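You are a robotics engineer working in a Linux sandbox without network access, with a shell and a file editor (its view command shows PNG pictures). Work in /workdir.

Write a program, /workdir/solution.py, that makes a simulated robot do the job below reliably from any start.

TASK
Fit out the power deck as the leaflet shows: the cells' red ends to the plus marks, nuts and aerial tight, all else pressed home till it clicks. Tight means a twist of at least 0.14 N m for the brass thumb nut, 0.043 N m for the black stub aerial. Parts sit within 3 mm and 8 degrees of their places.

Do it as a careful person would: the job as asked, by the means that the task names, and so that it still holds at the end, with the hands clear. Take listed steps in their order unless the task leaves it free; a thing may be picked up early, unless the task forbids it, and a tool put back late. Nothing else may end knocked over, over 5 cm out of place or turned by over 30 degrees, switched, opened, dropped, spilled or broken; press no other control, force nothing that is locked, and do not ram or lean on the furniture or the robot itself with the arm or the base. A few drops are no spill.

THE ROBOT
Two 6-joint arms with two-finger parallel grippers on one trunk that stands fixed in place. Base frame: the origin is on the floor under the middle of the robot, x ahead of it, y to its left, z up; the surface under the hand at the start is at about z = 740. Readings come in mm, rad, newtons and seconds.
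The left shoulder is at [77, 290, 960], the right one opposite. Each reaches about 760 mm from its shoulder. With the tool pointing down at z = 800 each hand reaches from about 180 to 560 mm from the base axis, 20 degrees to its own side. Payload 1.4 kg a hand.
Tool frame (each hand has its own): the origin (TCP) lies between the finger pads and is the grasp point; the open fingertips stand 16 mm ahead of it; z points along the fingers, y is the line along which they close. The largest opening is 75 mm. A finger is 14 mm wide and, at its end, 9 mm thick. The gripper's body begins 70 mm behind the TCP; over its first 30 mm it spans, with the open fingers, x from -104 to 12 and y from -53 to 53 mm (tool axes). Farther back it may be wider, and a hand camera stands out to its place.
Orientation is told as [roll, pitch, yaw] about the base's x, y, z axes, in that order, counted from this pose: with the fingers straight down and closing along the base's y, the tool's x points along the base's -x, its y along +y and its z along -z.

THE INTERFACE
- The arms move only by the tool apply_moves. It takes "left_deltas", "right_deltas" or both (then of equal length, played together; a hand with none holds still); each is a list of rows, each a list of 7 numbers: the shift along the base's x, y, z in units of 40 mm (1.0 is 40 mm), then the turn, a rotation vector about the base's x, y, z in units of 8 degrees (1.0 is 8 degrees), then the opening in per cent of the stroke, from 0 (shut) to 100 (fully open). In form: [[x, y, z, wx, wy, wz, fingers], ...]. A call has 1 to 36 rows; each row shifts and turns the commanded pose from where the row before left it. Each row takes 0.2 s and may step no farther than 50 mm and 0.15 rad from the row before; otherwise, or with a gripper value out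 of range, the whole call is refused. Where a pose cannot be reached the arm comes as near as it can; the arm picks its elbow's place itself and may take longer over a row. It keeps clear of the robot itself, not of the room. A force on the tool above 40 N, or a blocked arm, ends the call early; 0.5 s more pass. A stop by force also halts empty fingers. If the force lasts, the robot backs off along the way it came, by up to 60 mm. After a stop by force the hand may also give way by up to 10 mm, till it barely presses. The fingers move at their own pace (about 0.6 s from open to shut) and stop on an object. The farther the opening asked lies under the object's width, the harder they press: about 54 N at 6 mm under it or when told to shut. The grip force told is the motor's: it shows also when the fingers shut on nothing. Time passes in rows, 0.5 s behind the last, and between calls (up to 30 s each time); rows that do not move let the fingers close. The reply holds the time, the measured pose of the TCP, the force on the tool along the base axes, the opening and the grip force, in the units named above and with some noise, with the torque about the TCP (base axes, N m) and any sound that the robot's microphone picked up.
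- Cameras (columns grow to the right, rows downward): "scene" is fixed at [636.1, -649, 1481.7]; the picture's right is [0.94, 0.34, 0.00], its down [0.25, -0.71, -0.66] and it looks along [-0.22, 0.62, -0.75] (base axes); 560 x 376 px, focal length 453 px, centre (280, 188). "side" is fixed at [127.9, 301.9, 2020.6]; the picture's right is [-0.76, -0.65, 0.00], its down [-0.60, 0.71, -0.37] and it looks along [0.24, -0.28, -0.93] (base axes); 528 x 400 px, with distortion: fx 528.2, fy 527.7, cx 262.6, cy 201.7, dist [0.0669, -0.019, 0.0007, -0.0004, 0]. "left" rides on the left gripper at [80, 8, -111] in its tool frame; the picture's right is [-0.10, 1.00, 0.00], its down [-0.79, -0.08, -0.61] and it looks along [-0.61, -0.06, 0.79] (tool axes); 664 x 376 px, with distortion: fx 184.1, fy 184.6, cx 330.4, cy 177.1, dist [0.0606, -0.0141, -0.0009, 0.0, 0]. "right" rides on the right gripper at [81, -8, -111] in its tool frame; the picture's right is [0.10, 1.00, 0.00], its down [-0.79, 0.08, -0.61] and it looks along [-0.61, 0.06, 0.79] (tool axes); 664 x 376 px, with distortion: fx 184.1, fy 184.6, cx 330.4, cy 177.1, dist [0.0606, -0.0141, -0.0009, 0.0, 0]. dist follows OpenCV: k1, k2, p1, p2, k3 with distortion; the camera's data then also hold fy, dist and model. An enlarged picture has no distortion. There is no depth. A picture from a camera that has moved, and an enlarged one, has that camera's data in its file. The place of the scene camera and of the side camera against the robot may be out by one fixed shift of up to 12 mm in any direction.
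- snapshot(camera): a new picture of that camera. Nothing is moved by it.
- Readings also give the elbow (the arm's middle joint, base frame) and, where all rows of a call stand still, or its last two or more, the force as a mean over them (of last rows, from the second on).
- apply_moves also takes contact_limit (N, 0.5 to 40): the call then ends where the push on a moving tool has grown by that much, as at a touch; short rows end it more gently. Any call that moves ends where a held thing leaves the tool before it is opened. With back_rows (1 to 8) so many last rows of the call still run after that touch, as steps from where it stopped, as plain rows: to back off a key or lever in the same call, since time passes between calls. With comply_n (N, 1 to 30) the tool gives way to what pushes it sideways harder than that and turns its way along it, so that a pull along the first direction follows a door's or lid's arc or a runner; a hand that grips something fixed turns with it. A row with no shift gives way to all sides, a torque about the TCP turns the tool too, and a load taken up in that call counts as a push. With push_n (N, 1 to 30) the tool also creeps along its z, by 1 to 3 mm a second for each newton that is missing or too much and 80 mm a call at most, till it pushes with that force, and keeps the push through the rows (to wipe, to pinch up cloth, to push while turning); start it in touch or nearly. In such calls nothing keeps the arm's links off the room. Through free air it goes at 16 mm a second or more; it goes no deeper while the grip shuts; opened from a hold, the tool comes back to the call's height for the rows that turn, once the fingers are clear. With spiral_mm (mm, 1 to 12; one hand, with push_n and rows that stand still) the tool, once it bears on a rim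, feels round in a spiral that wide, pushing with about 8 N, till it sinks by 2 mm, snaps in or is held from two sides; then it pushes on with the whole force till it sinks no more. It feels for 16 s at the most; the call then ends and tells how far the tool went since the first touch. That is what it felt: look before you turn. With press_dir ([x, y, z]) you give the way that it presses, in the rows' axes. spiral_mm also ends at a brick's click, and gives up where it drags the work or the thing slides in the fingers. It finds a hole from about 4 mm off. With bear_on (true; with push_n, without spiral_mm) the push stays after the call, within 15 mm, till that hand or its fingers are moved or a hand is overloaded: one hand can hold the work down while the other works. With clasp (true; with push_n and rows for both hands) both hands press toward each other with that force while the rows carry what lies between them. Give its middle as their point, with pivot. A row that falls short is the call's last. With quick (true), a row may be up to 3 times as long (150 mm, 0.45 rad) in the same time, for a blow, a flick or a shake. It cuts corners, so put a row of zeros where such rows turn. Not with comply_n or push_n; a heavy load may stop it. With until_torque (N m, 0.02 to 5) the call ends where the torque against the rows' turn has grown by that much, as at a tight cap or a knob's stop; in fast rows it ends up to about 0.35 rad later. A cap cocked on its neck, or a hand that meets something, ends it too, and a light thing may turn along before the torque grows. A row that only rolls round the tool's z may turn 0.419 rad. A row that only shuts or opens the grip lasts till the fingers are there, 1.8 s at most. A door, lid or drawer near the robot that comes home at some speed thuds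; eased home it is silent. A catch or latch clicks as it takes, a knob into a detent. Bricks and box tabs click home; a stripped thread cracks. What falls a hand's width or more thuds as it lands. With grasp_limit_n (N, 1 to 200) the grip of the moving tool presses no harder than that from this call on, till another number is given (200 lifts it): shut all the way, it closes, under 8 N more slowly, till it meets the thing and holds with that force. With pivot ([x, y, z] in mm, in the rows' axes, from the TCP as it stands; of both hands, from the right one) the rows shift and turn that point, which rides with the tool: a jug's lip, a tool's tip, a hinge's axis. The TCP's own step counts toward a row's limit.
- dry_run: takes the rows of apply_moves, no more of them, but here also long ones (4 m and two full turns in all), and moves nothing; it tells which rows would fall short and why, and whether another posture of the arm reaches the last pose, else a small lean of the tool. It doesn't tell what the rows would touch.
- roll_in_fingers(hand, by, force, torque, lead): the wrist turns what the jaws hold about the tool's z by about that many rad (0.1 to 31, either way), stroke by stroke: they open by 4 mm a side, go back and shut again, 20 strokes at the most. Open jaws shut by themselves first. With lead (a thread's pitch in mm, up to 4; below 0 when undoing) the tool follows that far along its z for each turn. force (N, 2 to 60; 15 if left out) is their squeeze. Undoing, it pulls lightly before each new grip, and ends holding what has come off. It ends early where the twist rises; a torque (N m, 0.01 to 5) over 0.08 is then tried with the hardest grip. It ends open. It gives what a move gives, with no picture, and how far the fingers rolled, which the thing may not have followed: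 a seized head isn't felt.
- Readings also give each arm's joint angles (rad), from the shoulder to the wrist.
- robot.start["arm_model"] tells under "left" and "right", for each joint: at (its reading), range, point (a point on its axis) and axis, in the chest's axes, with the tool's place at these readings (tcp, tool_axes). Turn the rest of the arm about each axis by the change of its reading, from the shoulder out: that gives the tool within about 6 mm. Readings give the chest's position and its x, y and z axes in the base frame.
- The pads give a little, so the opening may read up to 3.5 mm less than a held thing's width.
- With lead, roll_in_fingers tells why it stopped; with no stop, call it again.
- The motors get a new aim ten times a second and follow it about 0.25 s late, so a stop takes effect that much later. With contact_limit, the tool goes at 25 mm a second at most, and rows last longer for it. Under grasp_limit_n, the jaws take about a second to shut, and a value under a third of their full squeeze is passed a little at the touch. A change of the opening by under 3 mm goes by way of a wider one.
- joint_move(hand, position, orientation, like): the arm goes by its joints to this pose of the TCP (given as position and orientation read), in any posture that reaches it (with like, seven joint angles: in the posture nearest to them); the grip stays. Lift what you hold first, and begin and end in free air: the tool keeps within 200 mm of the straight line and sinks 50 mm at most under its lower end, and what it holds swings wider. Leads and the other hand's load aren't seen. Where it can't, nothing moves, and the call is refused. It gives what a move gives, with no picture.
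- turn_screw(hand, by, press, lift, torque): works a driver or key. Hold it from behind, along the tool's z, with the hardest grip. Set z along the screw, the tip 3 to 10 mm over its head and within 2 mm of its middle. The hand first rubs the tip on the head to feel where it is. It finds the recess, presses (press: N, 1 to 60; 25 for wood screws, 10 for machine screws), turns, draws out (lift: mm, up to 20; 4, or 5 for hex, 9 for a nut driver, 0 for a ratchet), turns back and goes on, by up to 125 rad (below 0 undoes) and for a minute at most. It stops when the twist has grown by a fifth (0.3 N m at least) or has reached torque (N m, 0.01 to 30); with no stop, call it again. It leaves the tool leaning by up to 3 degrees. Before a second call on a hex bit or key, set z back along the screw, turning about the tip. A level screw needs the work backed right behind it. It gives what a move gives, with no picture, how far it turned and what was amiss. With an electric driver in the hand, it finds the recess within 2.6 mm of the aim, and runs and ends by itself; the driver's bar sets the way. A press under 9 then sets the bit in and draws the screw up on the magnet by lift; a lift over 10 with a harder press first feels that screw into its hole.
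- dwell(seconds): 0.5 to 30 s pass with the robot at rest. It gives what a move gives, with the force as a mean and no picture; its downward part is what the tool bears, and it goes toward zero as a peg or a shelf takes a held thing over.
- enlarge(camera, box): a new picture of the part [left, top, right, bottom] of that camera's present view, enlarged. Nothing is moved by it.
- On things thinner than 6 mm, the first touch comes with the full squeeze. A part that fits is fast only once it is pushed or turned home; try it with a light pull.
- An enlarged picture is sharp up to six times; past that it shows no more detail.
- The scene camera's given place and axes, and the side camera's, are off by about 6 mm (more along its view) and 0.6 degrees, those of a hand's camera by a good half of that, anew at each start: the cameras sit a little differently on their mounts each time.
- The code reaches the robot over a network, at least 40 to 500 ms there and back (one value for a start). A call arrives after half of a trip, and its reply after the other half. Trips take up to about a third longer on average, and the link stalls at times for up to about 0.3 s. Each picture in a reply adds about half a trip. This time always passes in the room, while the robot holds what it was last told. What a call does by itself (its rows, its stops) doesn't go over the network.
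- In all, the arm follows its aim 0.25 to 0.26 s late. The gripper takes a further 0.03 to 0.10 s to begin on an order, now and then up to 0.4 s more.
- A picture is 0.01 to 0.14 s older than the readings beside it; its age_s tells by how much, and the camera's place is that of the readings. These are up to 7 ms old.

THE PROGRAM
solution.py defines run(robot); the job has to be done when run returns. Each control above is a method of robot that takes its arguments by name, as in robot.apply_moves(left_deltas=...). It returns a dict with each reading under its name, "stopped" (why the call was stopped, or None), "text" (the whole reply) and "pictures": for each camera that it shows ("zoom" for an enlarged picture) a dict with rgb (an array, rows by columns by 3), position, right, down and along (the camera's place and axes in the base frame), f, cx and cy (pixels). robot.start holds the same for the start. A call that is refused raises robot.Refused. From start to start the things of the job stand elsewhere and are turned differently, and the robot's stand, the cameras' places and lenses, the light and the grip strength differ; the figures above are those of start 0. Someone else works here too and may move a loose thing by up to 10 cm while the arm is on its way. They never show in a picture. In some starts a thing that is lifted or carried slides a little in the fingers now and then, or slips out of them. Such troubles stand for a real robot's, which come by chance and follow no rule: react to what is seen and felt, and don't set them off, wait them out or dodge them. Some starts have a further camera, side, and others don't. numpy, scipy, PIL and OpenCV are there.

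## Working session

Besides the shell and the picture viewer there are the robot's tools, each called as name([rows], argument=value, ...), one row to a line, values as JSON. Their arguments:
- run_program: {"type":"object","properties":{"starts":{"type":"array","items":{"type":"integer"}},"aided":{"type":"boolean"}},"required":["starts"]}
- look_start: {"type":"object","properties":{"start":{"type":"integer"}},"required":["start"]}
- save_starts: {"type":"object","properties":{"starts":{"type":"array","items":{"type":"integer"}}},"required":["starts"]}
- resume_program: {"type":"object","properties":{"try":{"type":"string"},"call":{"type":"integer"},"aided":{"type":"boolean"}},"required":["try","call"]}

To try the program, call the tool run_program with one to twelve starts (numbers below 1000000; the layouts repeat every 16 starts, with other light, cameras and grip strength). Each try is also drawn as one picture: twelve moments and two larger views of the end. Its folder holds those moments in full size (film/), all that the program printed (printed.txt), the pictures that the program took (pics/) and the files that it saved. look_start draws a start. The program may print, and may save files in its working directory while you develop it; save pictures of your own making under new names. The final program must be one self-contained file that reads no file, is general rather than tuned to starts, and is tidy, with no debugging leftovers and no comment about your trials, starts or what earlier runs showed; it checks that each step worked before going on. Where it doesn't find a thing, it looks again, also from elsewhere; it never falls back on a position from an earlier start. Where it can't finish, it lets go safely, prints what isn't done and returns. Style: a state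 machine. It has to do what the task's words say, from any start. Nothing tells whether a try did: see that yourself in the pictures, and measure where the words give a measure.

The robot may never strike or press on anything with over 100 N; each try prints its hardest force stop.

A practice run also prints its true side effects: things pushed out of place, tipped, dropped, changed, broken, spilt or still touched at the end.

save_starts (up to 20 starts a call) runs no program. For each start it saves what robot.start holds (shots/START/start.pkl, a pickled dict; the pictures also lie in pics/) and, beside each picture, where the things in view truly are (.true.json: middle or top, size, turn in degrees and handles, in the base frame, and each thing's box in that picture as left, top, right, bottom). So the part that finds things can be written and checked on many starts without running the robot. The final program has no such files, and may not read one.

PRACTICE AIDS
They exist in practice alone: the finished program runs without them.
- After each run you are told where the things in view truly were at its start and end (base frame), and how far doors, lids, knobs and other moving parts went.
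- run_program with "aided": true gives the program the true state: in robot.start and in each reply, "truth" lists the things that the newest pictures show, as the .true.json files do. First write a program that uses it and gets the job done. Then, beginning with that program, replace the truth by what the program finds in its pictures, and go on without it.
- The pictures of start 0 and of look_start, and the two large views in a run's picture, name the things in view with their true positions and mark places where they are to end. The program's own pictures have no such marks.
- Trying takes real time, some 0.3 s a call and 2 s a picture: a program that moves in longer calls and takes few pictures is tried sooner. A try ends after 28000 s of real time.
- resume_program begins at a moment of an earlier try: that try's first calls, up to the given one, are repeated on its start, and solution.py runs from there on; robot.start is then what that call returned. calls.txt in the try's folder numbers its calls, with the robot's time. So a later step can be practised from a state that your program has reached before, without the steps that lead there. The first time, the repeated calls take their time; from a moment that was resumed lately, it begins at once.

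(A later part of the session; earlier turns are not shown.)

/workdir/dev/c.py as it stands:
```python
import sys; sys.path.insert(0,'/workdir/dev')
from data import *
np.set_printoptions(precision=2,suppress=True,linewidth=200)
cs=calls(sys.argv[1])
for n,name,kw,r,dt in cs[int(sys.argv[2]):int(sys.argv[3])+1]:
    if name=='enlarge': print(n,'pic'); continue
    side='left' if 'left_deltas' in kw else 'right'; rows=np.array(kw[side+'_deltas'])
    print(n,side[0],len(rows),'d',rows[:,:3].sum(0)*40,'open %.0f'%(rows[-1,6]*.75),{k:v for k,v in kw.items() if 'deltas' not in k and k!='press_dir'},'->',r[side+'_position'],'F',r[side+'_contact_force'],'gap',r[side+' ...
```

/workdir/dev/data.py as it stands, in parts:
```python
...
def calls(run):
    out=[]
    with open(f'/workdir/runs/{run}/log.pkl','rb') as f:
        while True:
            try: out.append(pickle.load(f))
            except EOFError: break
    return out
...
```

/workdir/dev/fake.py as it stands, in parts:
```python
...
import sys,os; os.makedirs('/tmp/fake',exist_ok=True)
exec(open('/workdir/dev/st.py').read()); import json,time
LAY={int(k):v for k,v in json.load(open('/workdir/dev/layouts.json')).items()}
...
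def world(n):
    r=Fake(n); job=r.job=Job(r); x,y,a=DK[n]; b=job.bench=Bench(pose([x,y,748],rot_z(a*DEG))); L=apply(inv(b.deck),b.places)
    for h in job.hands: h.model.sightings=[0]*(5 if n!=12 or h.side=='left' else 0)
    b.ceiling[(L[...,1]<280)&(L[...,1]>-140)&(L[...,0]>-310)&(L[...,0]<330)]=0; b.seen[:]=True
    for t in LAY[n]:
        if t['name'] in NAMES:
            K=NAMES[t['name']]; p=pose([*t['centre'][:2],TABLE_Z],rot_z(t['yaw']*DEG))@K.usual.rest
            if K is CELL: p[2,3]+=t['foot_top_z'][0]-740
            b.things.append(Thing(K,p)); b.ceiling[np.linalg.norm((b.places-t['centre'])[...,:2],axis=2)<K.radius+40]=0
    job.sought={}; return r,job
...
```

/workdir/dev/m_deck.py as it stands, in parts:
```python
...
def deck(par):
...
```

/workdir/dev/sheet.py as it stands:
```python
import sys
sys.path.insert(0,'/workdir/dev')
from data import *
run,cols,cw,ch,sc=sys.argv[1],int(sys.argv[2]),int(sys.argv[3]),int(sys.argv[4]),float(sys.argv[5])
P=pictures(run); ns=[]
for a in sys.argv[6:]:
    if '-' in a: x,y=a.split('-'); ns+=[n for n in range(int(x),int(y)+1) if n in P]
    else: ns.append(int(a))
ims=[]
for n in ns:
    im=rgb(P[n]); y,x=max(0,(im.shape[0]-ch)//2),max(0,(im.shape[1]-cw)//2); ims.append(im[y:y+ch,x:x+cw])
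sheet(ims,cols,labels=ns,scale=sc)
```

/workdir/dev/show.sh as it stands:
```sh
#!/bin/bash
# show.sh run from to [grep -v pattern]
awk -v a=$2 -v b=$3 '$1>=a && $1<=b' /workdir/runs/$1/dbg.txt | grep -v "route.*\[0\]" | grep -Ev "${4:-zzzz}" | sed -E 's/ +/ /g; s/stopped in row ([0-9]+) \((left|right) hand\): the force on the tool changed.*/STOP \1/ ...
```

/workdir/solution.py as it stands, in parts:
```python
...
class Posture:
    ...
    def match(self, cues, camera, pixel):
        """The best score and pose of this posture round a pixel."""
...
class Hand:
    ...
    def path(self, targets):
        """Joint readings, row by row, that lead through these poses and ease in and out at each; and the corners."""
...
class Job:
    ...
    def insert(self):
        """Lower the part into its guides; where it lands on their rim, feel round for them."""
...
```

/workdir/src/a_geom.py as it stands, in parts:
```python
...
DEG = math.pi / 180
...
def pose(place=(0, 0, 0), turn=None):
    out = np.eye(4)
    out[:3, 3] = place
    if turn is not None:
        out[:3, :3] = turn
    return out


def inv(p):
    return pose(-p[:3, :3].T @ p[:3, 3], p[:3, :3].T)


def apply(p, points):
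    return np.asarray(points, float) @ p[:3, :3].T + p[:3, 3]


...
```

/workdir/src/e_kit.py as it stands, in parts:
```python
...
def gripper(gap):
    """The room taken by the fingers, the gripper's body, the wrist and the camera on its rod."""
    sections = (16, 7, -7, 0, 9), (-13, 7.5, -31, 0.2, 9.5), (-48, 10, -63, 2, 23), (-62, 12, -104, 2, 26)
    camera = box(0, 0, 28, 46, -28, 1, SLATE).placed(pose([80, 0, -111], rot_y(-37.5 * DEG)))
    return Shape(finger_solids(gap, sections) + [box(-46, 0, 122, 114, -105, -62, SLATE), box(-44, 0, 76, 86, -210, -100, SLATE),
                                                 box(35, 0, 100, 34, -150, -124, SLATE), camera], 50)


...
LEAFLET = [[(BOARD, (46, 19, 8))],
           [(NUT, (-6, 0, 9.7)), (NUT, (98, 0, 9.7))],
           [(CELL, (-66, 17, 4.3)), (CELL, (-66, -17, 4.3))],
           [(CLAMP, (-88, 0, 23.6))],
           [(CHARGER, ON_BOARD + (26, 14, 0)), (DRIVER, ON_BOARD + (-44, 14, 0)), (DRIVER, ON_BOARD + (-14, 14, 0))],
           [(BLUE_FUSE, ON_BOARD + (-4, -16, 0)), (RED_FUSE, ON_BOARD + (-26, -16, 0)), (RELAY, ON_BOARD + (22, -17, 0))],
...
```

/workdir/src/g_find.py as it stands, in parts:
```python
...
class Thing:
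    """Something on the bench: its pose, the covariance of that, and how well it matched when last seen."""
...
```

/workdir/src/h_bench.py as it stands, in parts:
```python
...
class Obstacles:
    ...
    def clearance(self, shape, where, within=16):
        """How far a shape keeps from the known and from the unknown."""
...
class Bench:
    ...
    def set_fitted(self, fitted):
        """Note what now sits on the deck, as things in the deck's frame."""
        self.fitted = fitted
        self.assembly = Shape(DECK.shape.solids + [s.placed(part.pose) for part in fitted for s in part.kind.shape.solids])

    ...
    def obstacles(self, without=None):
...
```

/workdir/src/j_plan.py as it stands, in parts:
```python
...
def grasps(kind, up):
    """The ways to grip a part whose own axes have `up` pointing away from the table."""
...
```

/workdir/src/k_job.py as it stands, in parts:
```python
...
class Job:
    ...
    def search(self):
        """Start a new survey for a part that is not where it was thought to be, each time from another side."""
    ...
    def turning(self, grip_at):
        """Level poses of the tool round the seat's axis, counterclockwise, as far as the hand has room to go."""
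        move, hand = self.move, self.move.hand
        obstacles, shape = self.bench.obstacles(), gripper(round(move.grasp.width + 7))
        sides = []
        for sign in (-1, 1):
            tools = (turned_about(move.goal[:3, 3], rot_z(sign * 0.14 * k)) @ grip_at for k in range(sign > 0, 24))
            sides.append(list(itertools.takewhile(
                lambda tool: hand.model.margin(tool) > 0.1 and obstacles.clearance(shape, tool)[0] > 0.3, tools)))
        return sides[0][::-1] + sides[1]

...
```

```bash
cd /workdir && cat > dev/sum.py <<'E'
import sys,re
for run in sys.argv[1:]:
    out=[];last=None
    for l in open(f'/workdir/runs/{run}/dbg.txt'):
        m=re.match(r'(\d+) +(.*)',l)
        if not m:
            if 'Error' in l: out.append(l.strip()[:80])
            continue
        n,t=m[1],re.sub(' +',' ',m[2]); s=None
        if k:=re.match(r'plan (?:\w+ )?(\w{4})\w* ([lr])\w+ tilt ([\d.]+) cost ([\d.]+) seat (None)?',t): s='\n %s %s %s%.0f(%.1f)%s'%(n,k[1],k[2].upper(),float(k[3]),float(k[4]),'>' if k[5] else '')
        elif k:=re.match(r'replan tilt ([\d.]+) cost ([\d.]+) (None)?',t): s='%s:r%.0f%s'%(n,float(k[1]),'>' if k[3] else '')
        elif k:=re.match(r'result [a-z ]+([\d.]+) \[ ?(\S+) (\S+) (\S+) ?\] .* (\w+)$',t): s='%s:=%s/%.1f/%s'%(n,k[1],float(k[4]),k[5][0])
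        elif t.startswith('said'): s='%s:%s'%(n,'LEFT' if 'left the tool' in t else 'STOP' if 'stopped' in t else t[5:].strip()[:12])
        elif t.startswith('TROUBLE'): s='T:'+t[17:30]
        elif t.startswith('GIVE'): s='%s:GIVEUP(%s)'%(n,t[8:28])
        elif t.startswith('pivot'): s=n+':P'
        elif t.startswith('no plan'): s=n+':noplan'
        elif t.startswith('observe'): s='o'
        elif t.startswith('stroke ') and 'lag' in t: s='s'
        elif t.startswith('tighten'): s='t'
        elif t.startswith('over'): s='v'
        elif t.startswith('pushed'): s=n+':push'
        elif t.startswith('at '): s='@'
        elif t.startswith('TIME'): s='TIME'
        if s:
            if out and out[-1].split('*')[0]==s: out[-1]='%s*%d'%(s,int((out[-1].split('*')+[1])[1])+1)
            else: out.append(s)
    print('---',run,' '.join(out))
E
python3 - <<'E'
import sys,os,time,glob; sys.path.insert(0,'dev')
from data import *
for d in sorted(glob.glob('runs/018*')):
    cs=calls(d[5:]); f=lambda p:time.strftime('%H:%M',time.gmtime(os.path.getmtime(d+'/'+p)))
    print(d,len(cs),'dt',round(sum(c[4] for c in cs)),'pic dt',round(np.mean([c[4] for c in cs if c[1]=='enlarge']),1),sum(c[1]=='enlarge' for c in cs),open(d+'/dbg.txt').read().split('\n')[-2][-14:],f('solution.py'),f('log.pkl'),f('film.png'))
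E
python3 dev/sum.py $(cd runs; ls -d 018*)
```

```text
runs/018_start64 710 dt 1915 pic dt 1.3 105 709 cpu 401.88 11:22 12:14 00:00
runs/018_start65 584 dt 1006 pic dt 1.3 118 583 cpu 359.81 11:22 11:59 00:00
runs/018_start66 925 dt 2977 pic dt 1.5 114 924 cpu 541.62 11:22 12:34 00:00
runs/018_start67 621 dt 1271 pic dt 1.4 141 620 cpu 447.33 11:22 12:07 00:00
runs/018_start68 658 dt 1561 pic dt 1.4 130 657 cpu 444.39 11:22 12:11 00:00
runs/018_start69 478 dt 1475 pic dt 1.4 129 477 cpu 598.16 11:22 12:14 00:00
runs/018_start70 580 dt 1788 pic dt 1.3 120 579 cpu 433.28 11:22 12:13 00:00
runs/018_start72 564 dt 1214 pic dt 1.3 153 563 cpu 431.0 11:22 12:05 00:00
runs/018_start73 533 dt 1173 pic dt 1.2 143 532 cpu 505.49 11:22 12:07 00:00
runs/018_start76 606 dt 1607 pic dt 1.4 88 605 cpu 282.09 11:22 12:06 00:00
runs/018_start77 676 dt 1603 pic dt 1.4 165 675 cpu 514.98 11:22 12:13 00:00
runs/018_start78 515 dt 1132 pic dt 1.4 132 514 cpu 402.47 11:22 12:02 00:00
--- 018_start64 T:a pose is out o*22 
 97 boar L22(2.3) @ 124:=0.65/1.0/T o*2 @*2 180:=0.58/4.4/F s*16 250:=0.6/0.7/F s*2 265:LEFT T:a part slippe 268:=0.79/0.4/F o @ 306:=0.57/4.6/F s*11 356:LEFT T:a part slippe 358:=0.74/0.9/F 365:LEFT T:a part slippe 367:=0.69/0.2/F o 
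 369 rece L0(3.6)> o 
 392 rece L15(0.6) @*3 429:r15 @*3 448:r15 @*3 464:r15 @*3 484:GIVEUP(many tries) o 
 489 link R0(0.1) 515:snap @ 521:=0.79/1.0/T o 
 523 aeri R30(3.4)> o 
 547 aeri R0(0.1) @ 577:=0.8/3.8/F s*9 t*2 v*28 659:=0.76/1.4/T TIME T:the arm fell *3 TIME T:the arm fell  TIME T:the arm fell  TIME T:the arm fell  TIME T:the arm fell  TIME T:the arm fell  TIME T:the arm fell  TIME T:the arm fell  TIME T:the arm fell  TIME T:the arm fell  TIME T:the arm fell  TIME T:the arm fell  TIME T:the arm fell  TIME T:the arm fell  TIME T:the arm fell  TIME T:the arm fell  TIME T:the arm fell  TIME T:the arm fell  TIME T:the arm fell  TIME T:the arm fell  TIME T:the arm fell  TIME T:the arm fell  TIME T:the arm fell  TIME T:the arm fell  709:GIVEUP(the arm fell short)
--- 018_start65 o*21 
 101 boar L0(0.5) @ 130:=0.64/-0.2/T o 
 133 clam R15(0.7) 155:snap @ 160:=0.96/0.2/T o 
 162 char R0(0.5) 181:snap @ 186:=0.92/0.9/T o 
 188 driv L0(0.0) @ 209:snap 219:=0.82/0.3/F 238:push 241:=0.79/0.2/F 261:push 264:=0.82/0.0/F o 
 267 driv R0(0.1) 279:r6 288:snap @ 296:=0.78/0.3/T o*40 T:the arm fell *26 439:GIVEUP(the arm fell short) T:the arm fell *26 490:GIVEUP(the arm fell short) T:the arm fell *26 541:GIVEUP(the arm fell short) T:the arm fell  o*7 T:the arm fell *25 583:GIVEUP(the arm fell short)
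--- 018_start66 T:the arm fell  o*11 
 70 boar L0(0.5) @ 102:=0.72/4.4/T 121:push 124:=0.74/4.7/F 144:push 147:=0.72/4.9/F 170:push 173:=0.72/-0.2/F o @ 204:=0.65/3.7/F s*16 274:=0.66/0.3/F s*14 t*5 346:=0.74/0.4/T o @ 382:=0.65/6.1/F T:a pose is out 384:=0.75/6.1/F T:a pose is out 386:=0.66/5.8/F T:a pose is out 388:=0.65/6.2/F T:a pose is out 390:=0.68/4.6/F 390:GIVEUP(the thumb nut would ) o 
 392 rece L0(2.2) @*3 419:r1 428:snap @ 435:=0.82/1.5/T o 
 438 link R0(0.1) @ 458:snap @*2 463:r2 @*3 484:pop 484:r1 492:snap @*3 500:r1 @*3 516:pop 516:r3> o 527:GIVEUP(many tries) o 
 529 aeri R15(3.4)> o 
 535 aeri R30(3.4)> T:a pose is out o 
 540 aeri L45(3.5)> o 
 565 aeri L0(0.1) @*3 594:r1 @*2 608:pop @ 611:r1 @ 635:=0.77/3.6/F s*16 706:=0.79/1.8/F s*16 778:=0.79/1.8/F s*16 849:=0.81/2.4/F s*16 921:=0.85/3.1/F 921:GIVEUP(the aerial would not) TIME
--- 018_start67 o*41 
 142 boar L0(0.5) @ 168:=0.56/-0.1/T o*3 
 175 clam R8(1.6) @ 204:snap 208:=0.96/0.4/T o 
 210 char R0(0.5) 235:snap @ 242:=0.67/13.3/T 268:push 271:=0.83/0.5/F 286:push 289:=0.83/0.2/F o 
 291 driv R0(0.0) 311:r6 323:snap @ 330:=0.8/0.7/T o 
 332 driv R8(0.2) 351:snap @ 356:=0.79/0.6/T o 
 358 fuse R38(3.4) 374:P 384:r22 386:P 395:r27 397:P 403:r34 405:P 411:r34 413:P 421:r27 423:P 431:r26 433:P 442:r18 444:P 452:r23 454:P 462:r22 464:P 472:r21 474:P 482:r20 484:P 491:r18 493:P 501:r18 503:P 511:GIVEUP(many tries) o 
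 515 fuse R90(7.1)> o 
 540 fuse R60(3.5) 557:P 565:r5 567:r3 @ 579:snap 583:=0.77/0.9/T o 
 586 rela L0(0.0) @*2 614:snap 618:=0.95/0.9/T
--- 018_start68 o*12 
 78 boar L0(0.5) @ 103:=0.62/0.3/T o 
 106 clam R0(0.0) @*3 133:r0 147:snap @ 154:=0.99/1.9/T o 
 156 char R0(0.5) 176:snap @ 181:=0.88/0.5/T o 
 183 driv R0(0.1) 209:snap @ 214:=0.83/0.6/T o 
 216 driv R0(0.1) 
 218 driv R0(0.1) @ 253:=0.81/1.2/F 259:snap 270:push 273:=0.82/0.2/F 291:push 294:=0.84/0.3/F o 
 296 fuse R56(11.5)> o 
 322 fuse L38(2.9) 341:P 351:r33 353:P 361:r33 363:P 371:r27 373:P 380:r27 382:P 388:r24 390:P 398:r24 400:P 407:r23 409:P 416:r22 418:P 424:r21 426:P 432:r19 434:P 440:r18 442:P 448:GIVEUP(many tries) o 
 452 fuse R82(5.4) 469:P 474:pop 479:r77 481:P 488:r25 490:P 497:r82 499:P 505:r25 507:P 516:r56 518:P 526:r32 528:P 536:r21 538:P 541:pop 542:STOP T:stopped in ro 545:r83 547:P 556:r34 558:P 569:r50 571:P 579:r30 581:P 593:r83 595:P 603:r28 605:P 616:GIVEUP(many tries) 617:thud o 
 620 rela R0(0.0) 649:snap @ 655:=0.99/-0.0/T TIME
--- 018_start69 o*18 
 89 boar L22(2.3) @ 115:=0.71/1.2/T o @*3 144:r1 @*3 159:r1 @*3 181:r3 @*3 203:r3 @*3 225:GIVEUP(many tries) o*3 272:r3 277:STOP T:stopped in ro 280:r4 284:STOP T:stopped in ro 287:r4 291:STOP T:stopped in ro 294:r2 T:the arm fell  298:r2 T:the arm fell  302:r5 306:STOP T:stopped in ro 309:r5 312:STOP T:stopped in ro 315:r2 319:STOP T:stopped in ro 322:r5 T:the arm fell  326:GIVEUP(many tries) o 
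 331 rece L15(1.1) 344:r16 @*3 360:r16 @*2 378:STOP T:stopped in ro 381:r16 @ 404:=0.73/-2.2/F 423:push 426:=0.74/-3.8/F o*20 TIME
--- 018_start70 T:a pose is out o*9 
 63 boar L15(1.4) @ 92:=0.71/0.9/T o*3 @ 133:=0.61/3.3/F s*11 t*4 190:=0.73/1.2/T o*26 @ 311:=0.6/3.3/F s*10 t*4 v*10 375:LEFT T:a part slippe 377:=0.93/1.9/F s*15 445:=0.69/-0.9/F o 
 447 rece R15(5.0) 471:snap @ 478:=0.82/0.8/T o 
 480 link R0(0.1) 497:snap @ 504:=0.84/1.1/T o 
 506 aeri R0(0.1) @ 534:=0.19/-9.3/F o*18 TIME
--- 018_start72 o*8 
 62 boar L0(0.5) @ 91:=0.7/-0.1/T o 
 94 clam R22(1.2) 119:snap @ 125:=0.93/0.0/T o 
 128 char L8(1.3) 148:snap @ 154:=0.87/0.5/T o 
 157 driv R0(0.0) 176:snap @ 182:=0.84/0.5/T o*3 
 188 driv R8(0.2) o*3 196:GIVEUP(not found) o 
 198 fuse L98(6.3)> o*65 365:GIVEUP(not found) o 
 367 fuse L98(5.8)> o 
 392 fuse R49(2.3) 408:P 416:r23 418:P 425:r22 427:P 435:r0 437:r11> o 
 451 fuse R90(5.8)> o 
 477 fuse R49(2.3) 494:P 503:r21 505:P 511:r11> o 525:GIVEUP(many tries) o 
 528 rela R0(0.0) @ 557:snap 561:=0.97/0.7/T
--- 018_start73 o*7 
 60 boar L30(3.2) @ 87:=0.58/1.6/T o 
 90 clam R0(1.7) 113:snap @ 119:=0.99/-0.3/T o 
 121 char R30(4.3)> o*38 228:LEFT T:a part slippe 228:GIVEUP(not found) o 
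 230 driv R0(0.0) 252:snap @ 259:=0.88/0.3/T o*24 
 311 driv R0(0.1) 330:snap @ 336:=0.83/0.5/T o*12 
 361 fuse R98(6.4)> o*18 T:the arm fell  431:GIVEUP(not found) T:the arm fell *26 465:GIVEUP(the arm fell short) T:the arm fell *26 491:GIVEUP(the arm fell short) T:the arm fell *26 532:GIVEUP(the arm fell short)
--- 018_start76 o*22 
 100 boar L0(0.5) @ 126:=0.72/0.2/T o @ 156:=0.72/4.0/F s*10 t*8 213:=0.64/0.2/T o @ 244:=0.58/4.2/F s*12 t*6 v*26 340:=0.68/1.0/T o 
 342 rece L15(2.0) @ 375:=0.73/-0.3/F 379:snap 386:push 389:=0.56/-0.2/F 400:push 403:=0.62/0.1/F o 
 405 link L22(1.3) 427:snap @ 435:=0.7/0.2/T o 
 437 aeri L0(0.1) 457:pop @ 468:=0.8/2.1/F s*16 t v*26 576:=0.8/2.7/T T:the arm fell  580:=0.81/1.4/T T:the arm fell *25 605:GIVEUP(the arm fell short)
--- 018_start77 o*18 
 86 boar L0(0.5) @ 117:=0.68/0.1/T o 
 120 cell R15(1.2) 134:r16 @ 155:snap 159:=0.66/1.3/T o 
 161 cell R49(3.3)> o 
 190 cell L0(0.0) @ 219:snap 223:=0.71/0.2/T o 
 226 clam R22(1.2) 250:snap @ 257:=0.96/0.1/T o*50 
 368 fuse L38(9.4) 383:P 392:r17 394:P 402:r27 404:P 410:r27 412:P 420:r33 422:P 430:r33 432:P 440:r33 442:P 450:r33 452:P 460:r33 462:P 470:r24 472:P 480:r22 482:P 489:r20 491:P 499:r19 501:P 510:r18 512:P 520:GIVEUP(many tries) 521:thud, thud o 
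 524 fuse L98(6.3)> o 
 548 fuse L38(2.6) 562:P 573:r15 575:P 584:r7 @*3 607:snap 611:=0.8/1.3/T o 
 613 rece L0(0.2) @*3 637:r1 @*3 651:r1 665:snap @ 673:=0.74/-0.1/T TIME
--- 018_start78 o*11 
 73 boar L0(0.5) @ 108:=0.67/-0.1/T o 
 110 clam R38(2.8) 138:snap @ 144:=0.86/0.2/T o 
 146 char R0(0.5) 165:snap @ 171:=0.78/0.1/T o 
 173 driv R41(3.4)> o 
 195 driv L0(0.0) 218:snap @ 227:=0.79/1.7/T o*3 
 234 driv R22(3.5)> o*4 
 244 driv R0(0.1) 266:snap @ 272:=0.81/0.2/T o 
 275 fuse L68(5.9) 292:P 302:r50 304:P 307:pop 313:r5 315:r22 317:P 323:r0 325:r18 327:P 334:r0 336:r3> o*44 T:the arm fell  451:GIVEUP(not found) T:the arm fell  o 454:noplan o 456:noplan o 458:noplan o 460:GIVEUP(many tries) T:the arm fell *26 487:GIVEUP(the arm fell short) T:the arm fell *26 514:GIVEUP(the arm fell short)
```

```bash
cd /workdir && cat > dev/tr.py <<'E'
import sys; sys.path.insert(0,'/workdir/dev')
from data import *
cs=calls(sys.argv[1]); last={}
for n,name,kw,r,dt in cs[int(sys.argv[2]):int(sys.argv[3])+1]:
    if name!='enlarge' and n: continue
    tr=r.get('truth') or []; tr=tr['things'] if isinstance(tr,dict) else tr
    s=' ; '.join('%s %s y%.0f t%s z%s'%(t['name'].split()[-1][:5],[round(x) for x in t['centre']],t['yaw'],t.get('tilt'),[round(x) for x in t['foot_top_z']]) for t in tr if any(w in t['name'] for w in sys.argv[4:]))
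    if s!=last and s: print(n,s.replace(', ',' ')); last=s
E
W=170 dev/show.sh 018_start67 358 445 'sight|route'; python3 dev/tr.py 018_start67 358 445 'blue fuse'
```

```text
358 observe right [162.31 114.23 -5.07] [('arming link', 0.92), ('blue fuse', 0.91)]
358 plan blue fuse right tilt 37.5 cost 3.35 seat [42. 3. 9.7] spare 0.72 width 18.9 [-3.6 0. 26.55] 0.3
360 close 0.55 0.94 [ 0.8 -0.01 -2.42 -0.57 0.35 -0.34] lowest -1.49
371 pick miss [-0.1 0.66 0.88] touch True True gap 17.5 [-0.07 -0.63 0.5 ]
374 held 0.75 0.92 [-0.68 0.03 -0.42 -0.07 -0.24 0.14] 17.5
374 pivot wall [115.4 -45.8 -1.2] lean 25.0 slant 37.74 by 35.0 hinge [-0.95 0. 16.32] [ 5.06 0.03 12.65]
378 stroke [ 6.72 -0.92 2.72] F [3.5 0.03 0.2 ] 18.4
379 stroke [ 6.12 -0.92 3. ] F [ 4.51 -1.16 0.8 ] 18.4
380 stroke [ 3.35 -0.7 3.78] F [ 1.4 -0.19 1.5 ] 18.4
384 held 0.67 0.87 [ -6.2 0.04 2.11 -0.07 -19.54 0.11] 17.6
384 now slant 22.28 tip [-0.97 0.09 31.1 ]
384 replan tilt 22.28 cost 0.85 [42. 3. 9.7]
386 held 0.33 0.53 [-0.42 -0.07 -0.16 0.22 0.45 -0.36] 17.6
386 held 0.35 0.55 [ 0.06 -0.05 -1.39 0.22 -0.35 -0.38] 17.6
386 pivot wall [115.4 -45.8 -1.2] lean 15.0 slant 22.28 by 22.28 hinge [-1.14 0. 18.63] [ 5.04 0.05 13.43]
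391 stroke [ 2.02 -0.1 0.54] F [ 0.3 -0.4 1.1] 18.3
392 stroke [-0.46 -0.6 0.7 ] F [ 0.6 -0.29 0.1 ] 18.3
395 held 0.84 0.94 [-11.66 -0.12 2.15 0.21 -27.3 -0.35] 17.9
395 now slant 27.3 tip [-5.48 0. 34.21]
395 replan tilt 27.3 cost 0.79 [42. 3. 9.7]
397 held 0.85 0.96 [ 0. -0.02 -0.02 0.06 -0. -0.07] 17.9
397 pivot wall [115.4 -45.8 -1.2] lean 15.0 slant 27.3 by 25.0 hinge [ 0. 0. 14.25] [ 1.06 -0.03 21.53]
400 stroke [0.06 1.67 0.04] F [1.19 0.61 0.4 ] 18.4
403 held 0.78 0.97 [ -9.64 -0.07 1.16 0.15 -31.61 -0.22] 17.4
403 now slant 33.91 tip [-9.16 -0.11 36.93]
403 replan tilt 33.92 cost 0.39 [42. 3. 9.7]
405 held 0.84 1.0 [ 0.22 -0. -0.36 -0. -0.01 0.02] 17.4
405 pivot wall [115.4 -45.8 -1.2] lean 15.0 slant 33.93 by 25.0 hinge [ 0. 0. 14.25] [-0.99 -0.08 24.75]
408 stroke [-0.38 1.49 0.13] F [ 0.4 -0.5 0.8] 18.1
411 held 0.86 0.99 [ -6.62 -0.04 -0.78 0.1 -24.89 -0.17] 17.5
411 now slant 33.81 tip [-9.82 -0.21 38.05]
411 replan tilt 33.82 cost 0.3 [42. 3. 9.7]
413 held 0.76 0.98 [ 0.25 -0. -0.47 -0.01 -0.18 0.04] 17.5
413 pivot wall [115.4 -45.8 -1.2] lean 15.0 slant 34.0 by 25.0 hinge [ 0. 0. 14.25] [-1.6 -0.12 25.77]
418 stroke [-0.12 0.98 0.23] F [ 1.11 -1.39 0.7 ] 18.4
421 held 0.81 0.96 [ -4.56 -0. -0.52 0. -17.68 0.03] 17.5
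421 now slant 26.68 tip [-8.39 -0.27 39.32]
421 replan tilt 26.69 cost 0.12 [42. 3. 9.7]
423 held 0.8 0.94 [-1.9 -0.02 -0.61 0.05 -7.33 -0.08] 17.5
423 pivot wall [115.4 -45.8 -1.2] lean 15.0 slant 34.01 by 25.0 hinge [ 0. 0. 14.25] [-2.32 -0.13 26.9 ]
427 stroke [0.69 0.44 0.13] F [ 0.3 -0.4 -0.1] 18.4
428 stroke [-0.79 0.93 0.21] F [0.4 0.2 0.2] 18.4
431 held 0.78 0.97 [ -4.55 -0.03 -0.31 0.07 -17.35 -0.09] 17.4
431 now slant 26.37 tip [-9.1 -0.34 40.66]
431 replan tilt 26.38 cost 0.12 [42. 3. 9.7]
433 held 0.76 0.94 [ 0.15 0. -0.31 -0.03 -0.11 0.07] 17.4
433 pivot wall [115.4 -45.8 -1.2] lean 15.0 slant 26.48 by 25.0 hinge [ 0. 0. 14.25] [-2.6 -0.15 27.6 ]
438 stroke [ 0.69 0.81 -0.06] F [ 1. -0.29 0. ] 18.5
439 stroke [-1.09 0.51 0.31] F [0.4 0.1 0.3] 18.5
442 held 0.7 0.87 [ -5.95 0.04 3.06 -0.07 -16.68 0.11] 17.3
442 now slant 18.16 tip [-8.92 -0.3 44.9 ]
442 replan tilt 18.17 cost 0.11 [42. 3. 9.7]
444 held 0.74 0.86 [-2.24 -0.04 0.28 0.13 -5.69 -0.2 ] 17.3
444 pivot wall [115.4 -45.8 -1.2] lean 15.0 slant 23.85 by 23.85 hinge [ 0. 0. 14.25] [-5.4 -0.16 32.14]
358 fuse [443 -172 743] y-101 t90 z[740 746]
374 fuse [284 -133 767] y-90 t25 z[757 777]
384 fuse [283 -125 763] y-89 t21 z[753 773]
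386 fuse [284 -132 770] y-89 t27 z[760 780]
395 fuse [282 -125 762] y-89 t27 z[752 772]
397 fuse [285 -134 774] y-90 t23 z[764 785]
403 fuse [284 -128 766] y-90 t23 z[755 776]
405 fuse [284 -136 779] y-90 t16 z[769 789]
411 fuse [283 -129 768] y-90 t16 z[758 779]
413 fuse [284 -136 778] y-90 t16 z[768 788]
421 fuse [283 -130 770] y-90 t16 z[760 780]
423 fuse [284 -138 779] y-90 t23 z[769 789]
431 fuse [283 -130 772] y-90 t16 z[762 782]
433 fuse [283 -138 781] y-90 t24 z[771 791]
442 fuse [283 -130 773] y-90 t24 z[763 783]
444 fuse [283 -141 784] y-90 t31 z[774 794]
```

```bash
cd /workdir && cat > dev/pv.py <<'E'
import sys,re; sys.path.insert(0,'/workdir/dev')
from data import *
for run in sys.argv[1:]:
    cs=calls(run); L=open(f'/workdir/runs/{run}/dbg.txt').read().split('\n'); print(run,L[0].split()[-2:]); name=None; k=0
    def tr(n):
        t=[t for t in cs[n][3].get('truth') or [] if t['name']==name]
        return 't%d z%d'%(t[0]['tilt'],t[0]['foot_top_z'][0]) if t else '?'
    for i,l in enumerate(L):
        l=re.sub(' +',' ',l)
        if m:=re.match(r'\d+ plan (\w+ fuse)',l): name=m[1]; k=0
        if m:=re.match(r'(\d+) pivot wall \[ ?(\S+) (\S+) .* lean (\S+) slant (\S+) by (\S+)',l):
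            k+=1
            if k>2: continue
            rest=[re.sub(' +',' ',x) for x in L[i+1:i+14]]; st=[re.search(r'stroke (\[.*?\]) F (\[.*?\])',x) for x in itertools.takewhile(lambda x:'now slant' not in x,rest) if 'stroke [' in x] if (itertools:=__import__('itertools')) else 0
            a=[x for x in rest if 'now slant' in x]
            f=lambda s:'/'.join('%.0f'%float(v) for v in s.strip('[]').split())
            print(' ',m[1],name[:3],'wall',m[2],m[3],'lean',m[4],'slant',m[5],'by',m[6],'|',tr(int(m[1])),'->',tr(int(a[0].split()[0])) if a else '','meas',a[0].split()[3] if a else '','|',' '.join(f(s[1])+':'+f(s[2]) for s in st))
E
python3 dev/pv.py 018_start67 018_start68 018_start72 018_start77 018_start78; python3 dev/sheet.py 018_start67 3 440 250 0.66 374 384 405 557 565 567
```

```text
018_start67 ['8', '62']
  374 blu wall 115.4 -45.8 lean 25.0 slant 37.74 by 35.0 | t25 z757 -> t21 z753 meas 22.28 | 7/-1/3:4/0/0 6/-1/3:5/-1/1 3/-1/4:1/-0/2
  386 blu wall 115.4 -45.8 lean 15.0 slant 22.28 by 22.28 | t27 z760 -> t27 z752 meas 27.3 | 2/-0/1:0/-0/1 -0/-1/1:1/-0/0
  557 red wall -96. 30. lean 45.0 slant 59.9 by 55.0 | t45 z786 -> t18 z779 meas 4.9 | 3/1/-1:2/-1/-0 -1/1/-1:3/-2/0
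018_start68 ['5', '75']
  341 blu wall 0. -55.4 lean 25.0 slant 38.36 by 35.0 | t25 z759 -> t23 z751 meas 32.61 | 4/1/2:2/-1/3 2/-0/2:4/-2/2 -2/1/1:1/-1/-0
  353 blu wall 0. -55.4 lean 15.0 slant 38.41 by 25.0 | t20 z761 -> t14 z754 meas 32.96 | -0/2/1:1/-1/1
  469 red wall -96. -30. lean 45.0 slant 82.5 by 55.0 | t45 z789 -> t45 z783 meas 77.29 | 8/-0/3:2/-1/0 6/-1/3:3/-0/1 -4/3/-0:2/-0/-0
  481 red wall -96. 30. lean 45.0 slant 80.48 by 55.0 | t50 z788 -> t48 z778 meas 25.48 | -2/-1/-3:2/-3/-0
018_start72 ['12', '50']
  408 red wall 115.4 -45.8 lean 35.0 slant 48.78 by 45.0 | t35 z757 -> t34 z752 meas 22.99 | 3/-0/3:1/-0/2 1/-1/2:2/-1/2 -0/-1/2:2/-1/1
  418 red wall 115.4 -45.8 lean 15.0 slant 23.92 by 23.92 | t40 z760 -> t40 z754 meas 21.56 | -1/1/1:1/-2/-0
  494 red wall 115.4 -45.8 lean 35.0 slant 48.82 by 45.0 | t35 z757 -> t34 z752 meas 20.78 | 2/-1/3:2/0/1 1/-1/3:1/-1/1 -1/-1/3:2/-1/1
  505 red wall 115.4 -45.8 lean 15.0 slant 11.69 by 11.69 | t43 z760 -> t52 z754 meas 11.43 | -1/1/1:1/-1/1
018_start77 ['5', '75']
  383 blu wall 0. -55.4 lean 25.0 slant 38.19 by 35.0 | t25 z759 -> t23 z750 meas 16.69 | 1/1/2:1/-1/0 -1/2/1:2/-2/0
  394 blu wall 0. -55.4 lean 15.0 slant 16.16 by 16.16 | t35 z762 -> t36 z753 meas 27.17 | -2/1/0:2/-2/0
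  562 red wall 0. -55.4 lean 25.0 slant 36.64 by 35.0 | t25 z758 -> t0 z750 meas 14.61 | 6/-1/2:3/0/0 4/-1/2:3/-2/-0 3/-0/3:3/-1/1
  575 red wall 0. -55.4 lean 15.0 slant 12.49 by 12.49 | t13 z758 -> t7 z749 meas 6.57 | 4/0/1:2/-1/-0 3/-0/1:2/-1/0 2/0/1:3/-2/0
018_start78 ['12', '56']
  292 blu wall 115.4 -45.8 lean 45.0 slant 69.76 by 55.0 | t45 z755 -> t42 z752 meas 49.59 | 5/2/1:1/0/1 2/1/1:2/1/1 -1/1/1:4/2/0
  304 blu wall -80. 30. lean 45.0 slant 59.66 by 55.0 | t63 z789 -> t49 z784 meas 4.66 | 9/2/0:4/-0/1 8/1/1:5/-2/1 7/2/2:4/0/1
```

View /workdir/pics/m.png

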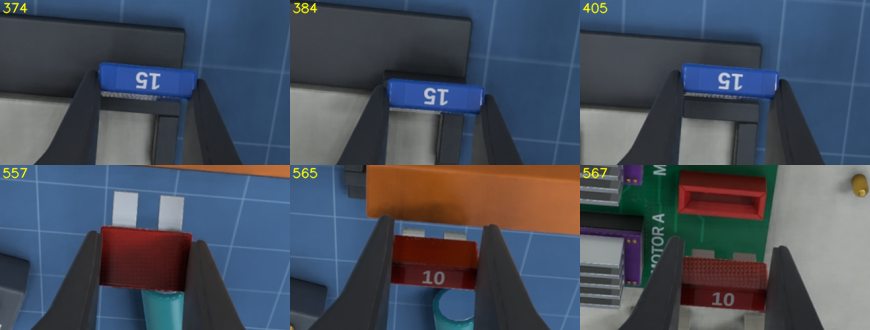

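```bash
cd /workdir && python3 dev/c.py 018_start67 368 383; python3 dev/c.py 018_start67 558 564; python3 dev/c.py 018_start68 342 350;  python3 dev/c.py 018_start72 409 415
```

```text
368 r 1 d [ 0.03  0.21 -3.01] open 30 {} -> [439.7, -183.0, 754.6] F [-1.9, -1.6, 4.9] gap 29.5 0.0  
369 r 1 d [-0.11 -0.23 -2.72] open 30 {} -> [439.6, -182.9, 754.1] F [-4.9, -4.7, 9.9] gap 29.1 0.2  
370 r 1 d [-0.03 -0.05  4.05] open 30 {} -> [439.7, -183.0, 755.6] F [1.2, -0.7, -0.9] gap 29.5 0.1  
371 r 1 d [0. 0. 0.] open 0 {'grasp_limit_n': 200} -> [438.6, -183.1, 755.2] F [-0.4, -0.1, 0.2] gap 17.5 53.8  
372 r 3 d [-0.02 -0.05 24.91] open 0 {} -> [439.4, -182.9, 778.9] F [-0.8, -0.5, -0.3] gap 17.5 54.3  
373 r 26 d [-158.1    57.32    6.57] open 0 {} -> [281.7, -125.5, 787.0] F [-1.1, 0.0, 1.0] gap 17.5 54.0  
374 pic
375 r 2 d [ -0.1    1.4  -10.37] open 0 {} -> [281.0, -125.2, 776.3] F [1.1, 1.4, -0.1] gap 17.5 53.6  
376 r 1 d [ 0.21  0.25 -0.11] open 0 {} -> [281.0, -124.4, 775.6] F [-1.1, 0.0, 0.7] gap 17.5 53.9  
377 r 1 d [0. 0. 0.] open 0 {'grasp_limit_n': 8} -> [281.5, -125.1, 775.5] F [-0.5, -0.2, 0.3] gap 18.4 9.9  
378 r 14 d [ 0.43 11.95  1.12] open 0 {} -> [280.3, -119.7, 779.6] F [0.0, -3.5, 0.2] gap 18.4 9.6  
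379 r 1 d [-0.01  1.97  0.15] open 0 {} -> [280.3, -119.1, 779.9] F [-1.2, -4.5, 0.8] gap 18.4 8.7  
380 r 1 d [-0.01  1.98  0.16] open 0 {} -> [280.5, -116.3, 780.7] F [-0.2, -1.4, 1.5] gap 18.4 9.3  
381 r 1 d [-0.    1.98  0.15] open 0 {} -> [280.8, -112.3, 780.6] F [-2.1, -2.1, 2.0] gap 18.4 9.6  
382 r 2 d [ -1.26 -11.06   5.08] open 0 {} -> [280.2, -118.3, 783.2] F [0.8, 2.0, -0.9] gap 18.4 9.6  
383 r 1 d [0. 0. 0.] open 0 {'grasp_limit_n': 200} -> [281.0, -118.1, 783.2] F [-0.9, -0.2, -0.6] gap 17.6 53.9  
558 r 2 d [ 0.17 -1.81 -9.24] open 0 {} -> [357.9, 94.0, 810.6] F [0.5, 1.5, -0.2] gap 17.5 54.3  
559 r 1 d [ 0.95 -0.02 -0.13] open 0 {} -> [359.9, 94.4, 810.7] F [-2.8, -2.5, 1.1] gap 17.5 54.4  
560 r 1 d [0. 0. 0.] open 0 {'grasp_limit_n': 8} -> [359.9, 95.4, 810.9] F [-0.8, 0.7, 0.3] gap 18.3 9.5  
561 r 14 d [ -0.14 -20.26   3.17] open 0 {} -> [359.5, 78.5, 812.6] F [0.9, 2.2, -0.4] gap 18.3 9.3  
562 r 1 d [-0.06 -2.21 -0.18] open 0 {} -> [359.2, 74.7, 812.7] F [2.1, 2.9, 0.3] gap 18.3 9.8  
563 r 2 d [-0.3   7.21  1.64] open 0 {} -> [359.6, 79.4, 814.5] F [-0.9, -1.7, 0.3] gap 18.3 9.8  
564 r 1 d [0. 0. 0.] open 0 {'grasp_limit_n': 200} -> [359.8, 79.3, 814.8] F [-1.2, -0.4, 0.0] gap 17.5 54.1  
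342 l 2 d [  2.97   0.63 -10.33] open 0 {} -> [264.9, -18.5, 775.7] F [-2.3, 1.7, 1.0] gap 17.7 56.7  
343 l 1 d [ 0.93 -0.44 -0.42] open 0 {} -> [267.3, -19.9, 775.6] F [-1.1, 0.9, 0.7] gap 17.7 57.0  
344 l 1 d [-0.3   0.26 -0.42] open 0 {} -> [267.1, -20.1, 774.9] F [-0.2, 0.7, 0.0] gap 17.7 57.0  
345 l 1 d [0. 0. 0.] open 0 {'grasp_limit_n': 5} -> [266.6, -20.3, 773.9] F [-0.4, 0.9, 0.4] gap 18.5 7.2  
346 l 14 d [12.78  0.58  1.29] open 0 {} -> [274.9, -19.7, 777.3] F [-1.6, 1.1, 2.9] gap 18.5 6.0  
347 l 1 d [ 2.27 -0.08  0.12] open 0 {} -> [276.7, -18.8, 776.9] F [-3.6, 1.9, 2.0] gap 18.5 6.9  
348 l 1 d [ 2.27 -0.13  0.21] open 0 {} -> [281.5, -19.8, 776.5] F [-1.3, 1.4, -0.1] gap 18.5 6.9  
349 l 2 d [-7.97 -0.54  2.83] open 0 {} -> [276.4, -19.3, 777.7] F [-1.9, 1.3, 0.4] gap 18.5 6.9  
350 l 1 d [0. 0. 0.] open 0 {'grasp_limit_n': 200} -> [276.5, -19.2, 778.0] F [-0.6, 0.0, 0.0] gap 17.6 56.8  
409 r 2 d [  0.37   1.45 -10.6 ] open 0 {} -> [338.0, -80.8, 777.5] F [-0.4, -0.4, 1.1] gap 17.5 58.5  
410 r 1 d [0. 0. 0.] open 0 {'grasp_limit_n': 12} -> [338.2, -81.2, 777.4] F [0.7, 0.1, -0.2] gap 18.2 15.8  
411 r 14 d [-0.07 16.17  2.13] open 0 {} -> [337.9, -68.8, 782.0] F [-0.2, -0.8, 2.3] gap 18.2 15.2  
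412 r 1 d [ 0.04  1.99 -0.1 ] open 0 {} -> [337.1, -66.6, 781.6] F [-1.0, -1.5, 1.6] gap 18.2 15.4  
413 r 1 d [ 0.03  1.36 -0.11] open 0 {} -> [337.4, -65.5, 781.9] F [-1.5, -1.5, 1.1] gap 18.2 15.3  
414 r 2 d [-0.82 -9.03  4.83] open 0 {} -> [336.8, -70.8, 783.5] F [1.9, 1.5, -1.1] gap 18.2 15.7  
415 r 1 d [0. 0. 0.] open 0 {'grasp_limit_n': 200} -> [337.3, -70.0, 783.6] F [-1.8, -0.3, 0.2] gap 17.7 59.1  
```

```bash
cd /workdir && cat > /tmp/fl.py <<'E'
exec(open('/workdir/dev/fake.py').read().split("if __name__")[0])
r,job=world(1); b=job.bench
b.set_fitted([Thing(k,pose(s)) for step in LEAFLET[:5] for k,s in step]); b.things=[]; b.ceiling[:]=0
ob=b.obstacles()
G=[g for g in grasps(BLUE_FUSE,tuple(np.round(BLUE_FUSE.usual.rest[2,:3]*25).astype(int))) if np.allclose(g.tool,g.held,atol=1e-3) and g.tilt<70*DEG and g.opening>28]
for g in sorted(G,key=lambda g:(g.tilt)):
    t=BLUE_FUSE.usual.rest@g.tool; c=apply(t,gripper(20).corners); body=c[gripper(20).corners[:,2]<-20,2].min()
    if body<0: continue
    row=''
    for name,seat in (('blu',(42,3,9.7)),('red',(20,3,9.7))):
        for k,sym in enumerate(BLUE_FUSE.symmetries):
            T=b.deck@pose(seat)@sym@g.held
            row+=' %s%d %.1f/%.1f'%(name,k,ob.clearance(gripper(19),T)[0],ob.clearance(gripper(23),T)[0])
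    print('tilt %.0f'%(g.tilt/DEG),'camdown' if t[2,0]<0 else 'wedgedown','body %.0f'%body,'tip',inv(g.held)[:3,3],'cost %.1f'%g.cost,row,'lowest %.0f'%(apply(T,gripper(20).corners)[:,2].min()-740))
E
python3 /tmp/fl.py; python3 dev/sheet.py 018_start67 2 664 376 1 571 583
```

```text
tilt 38 camdown body 6 tip [-3.6   0.   26.55] cost 1.7  blu0 -12.0/-12.0 blu1 -1.8/-1.2 red0 -5.2/-5.2 red1 0.5/-1.5 lowest 24
tilt 41 camdown body 16 tip [-4.27  0.   26.  ] cost 1.7  blu0 -18.2/-18.2 blu1 -3.5/-1.9 red0 -6.4/-6.4 red1 -2.3/-2.3 lowest 16
tilt 45 camdown body 25 tip [-4.9  0.  25.4] cost 1.8  blu0 -21.4/-21.4 blu1 -3.7/-1.8 red0 -11.4/-11.4 red1 -3.3/-5.1 lowest 7
tilt 49 camdown body 34 tip [-7.    0.   25.77] cost 1.7  blu0 -21.4/-21.4 blu1 -3.8/-1.8 red0 -15.1/-15.1 red1 -4.0/-5.8 lowest 0
tilt 52 wedgedown body 2 tip [ 7.55  0.   25.1 ] cost 1.8  blu0 0.5/-1.4 blu1 1.8/2.1 red0 -1.4/-0.7 red1 0.5/-1.4 lowest 24
tilt 52 camdown body 43 tip [-9.05  0.   26.1 ] cost 2.0  blu0 -21.4/-21.4 blu1 -3.8/-2.1 red0 -18.3/-18.3 red1 -4.6/-6.4 lowest -6
tilt 56 wedgedown body 10 tip [ 8.06  0.   23.89] cost 1.6  blu0 0.5/-1.4 blu1 1.0/1.2 red0 -2.4/-1.4 red1 0.5/-1.4 lowest 17
tilt 56 camdown body 52 tip [-11.06   0.    25.89] cost 2.4  blu0 -21.4/-21.4 blu1 -3.7/-3.1 red0 -21.3/-21.3 red1 -7.3/-7.4 lowest -13
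tilt 60 wedgedown body 18 tip [10.02  0.   23.65] cost 1.6  blu0 -1.4/-1.4 blu1 1.0/1.2 red0 -2.2/-1.3 red1 0.5/-1.1 lowest 7
tilt 68 wedgedown body 35 tip [10.79  0.   21.59] cost 1.3  blu0 -11.7/-11.7 blu1 -0.4/0.9 red0 -3.6/-2.1 red1 -0.4/-1.5 lowest -16
```

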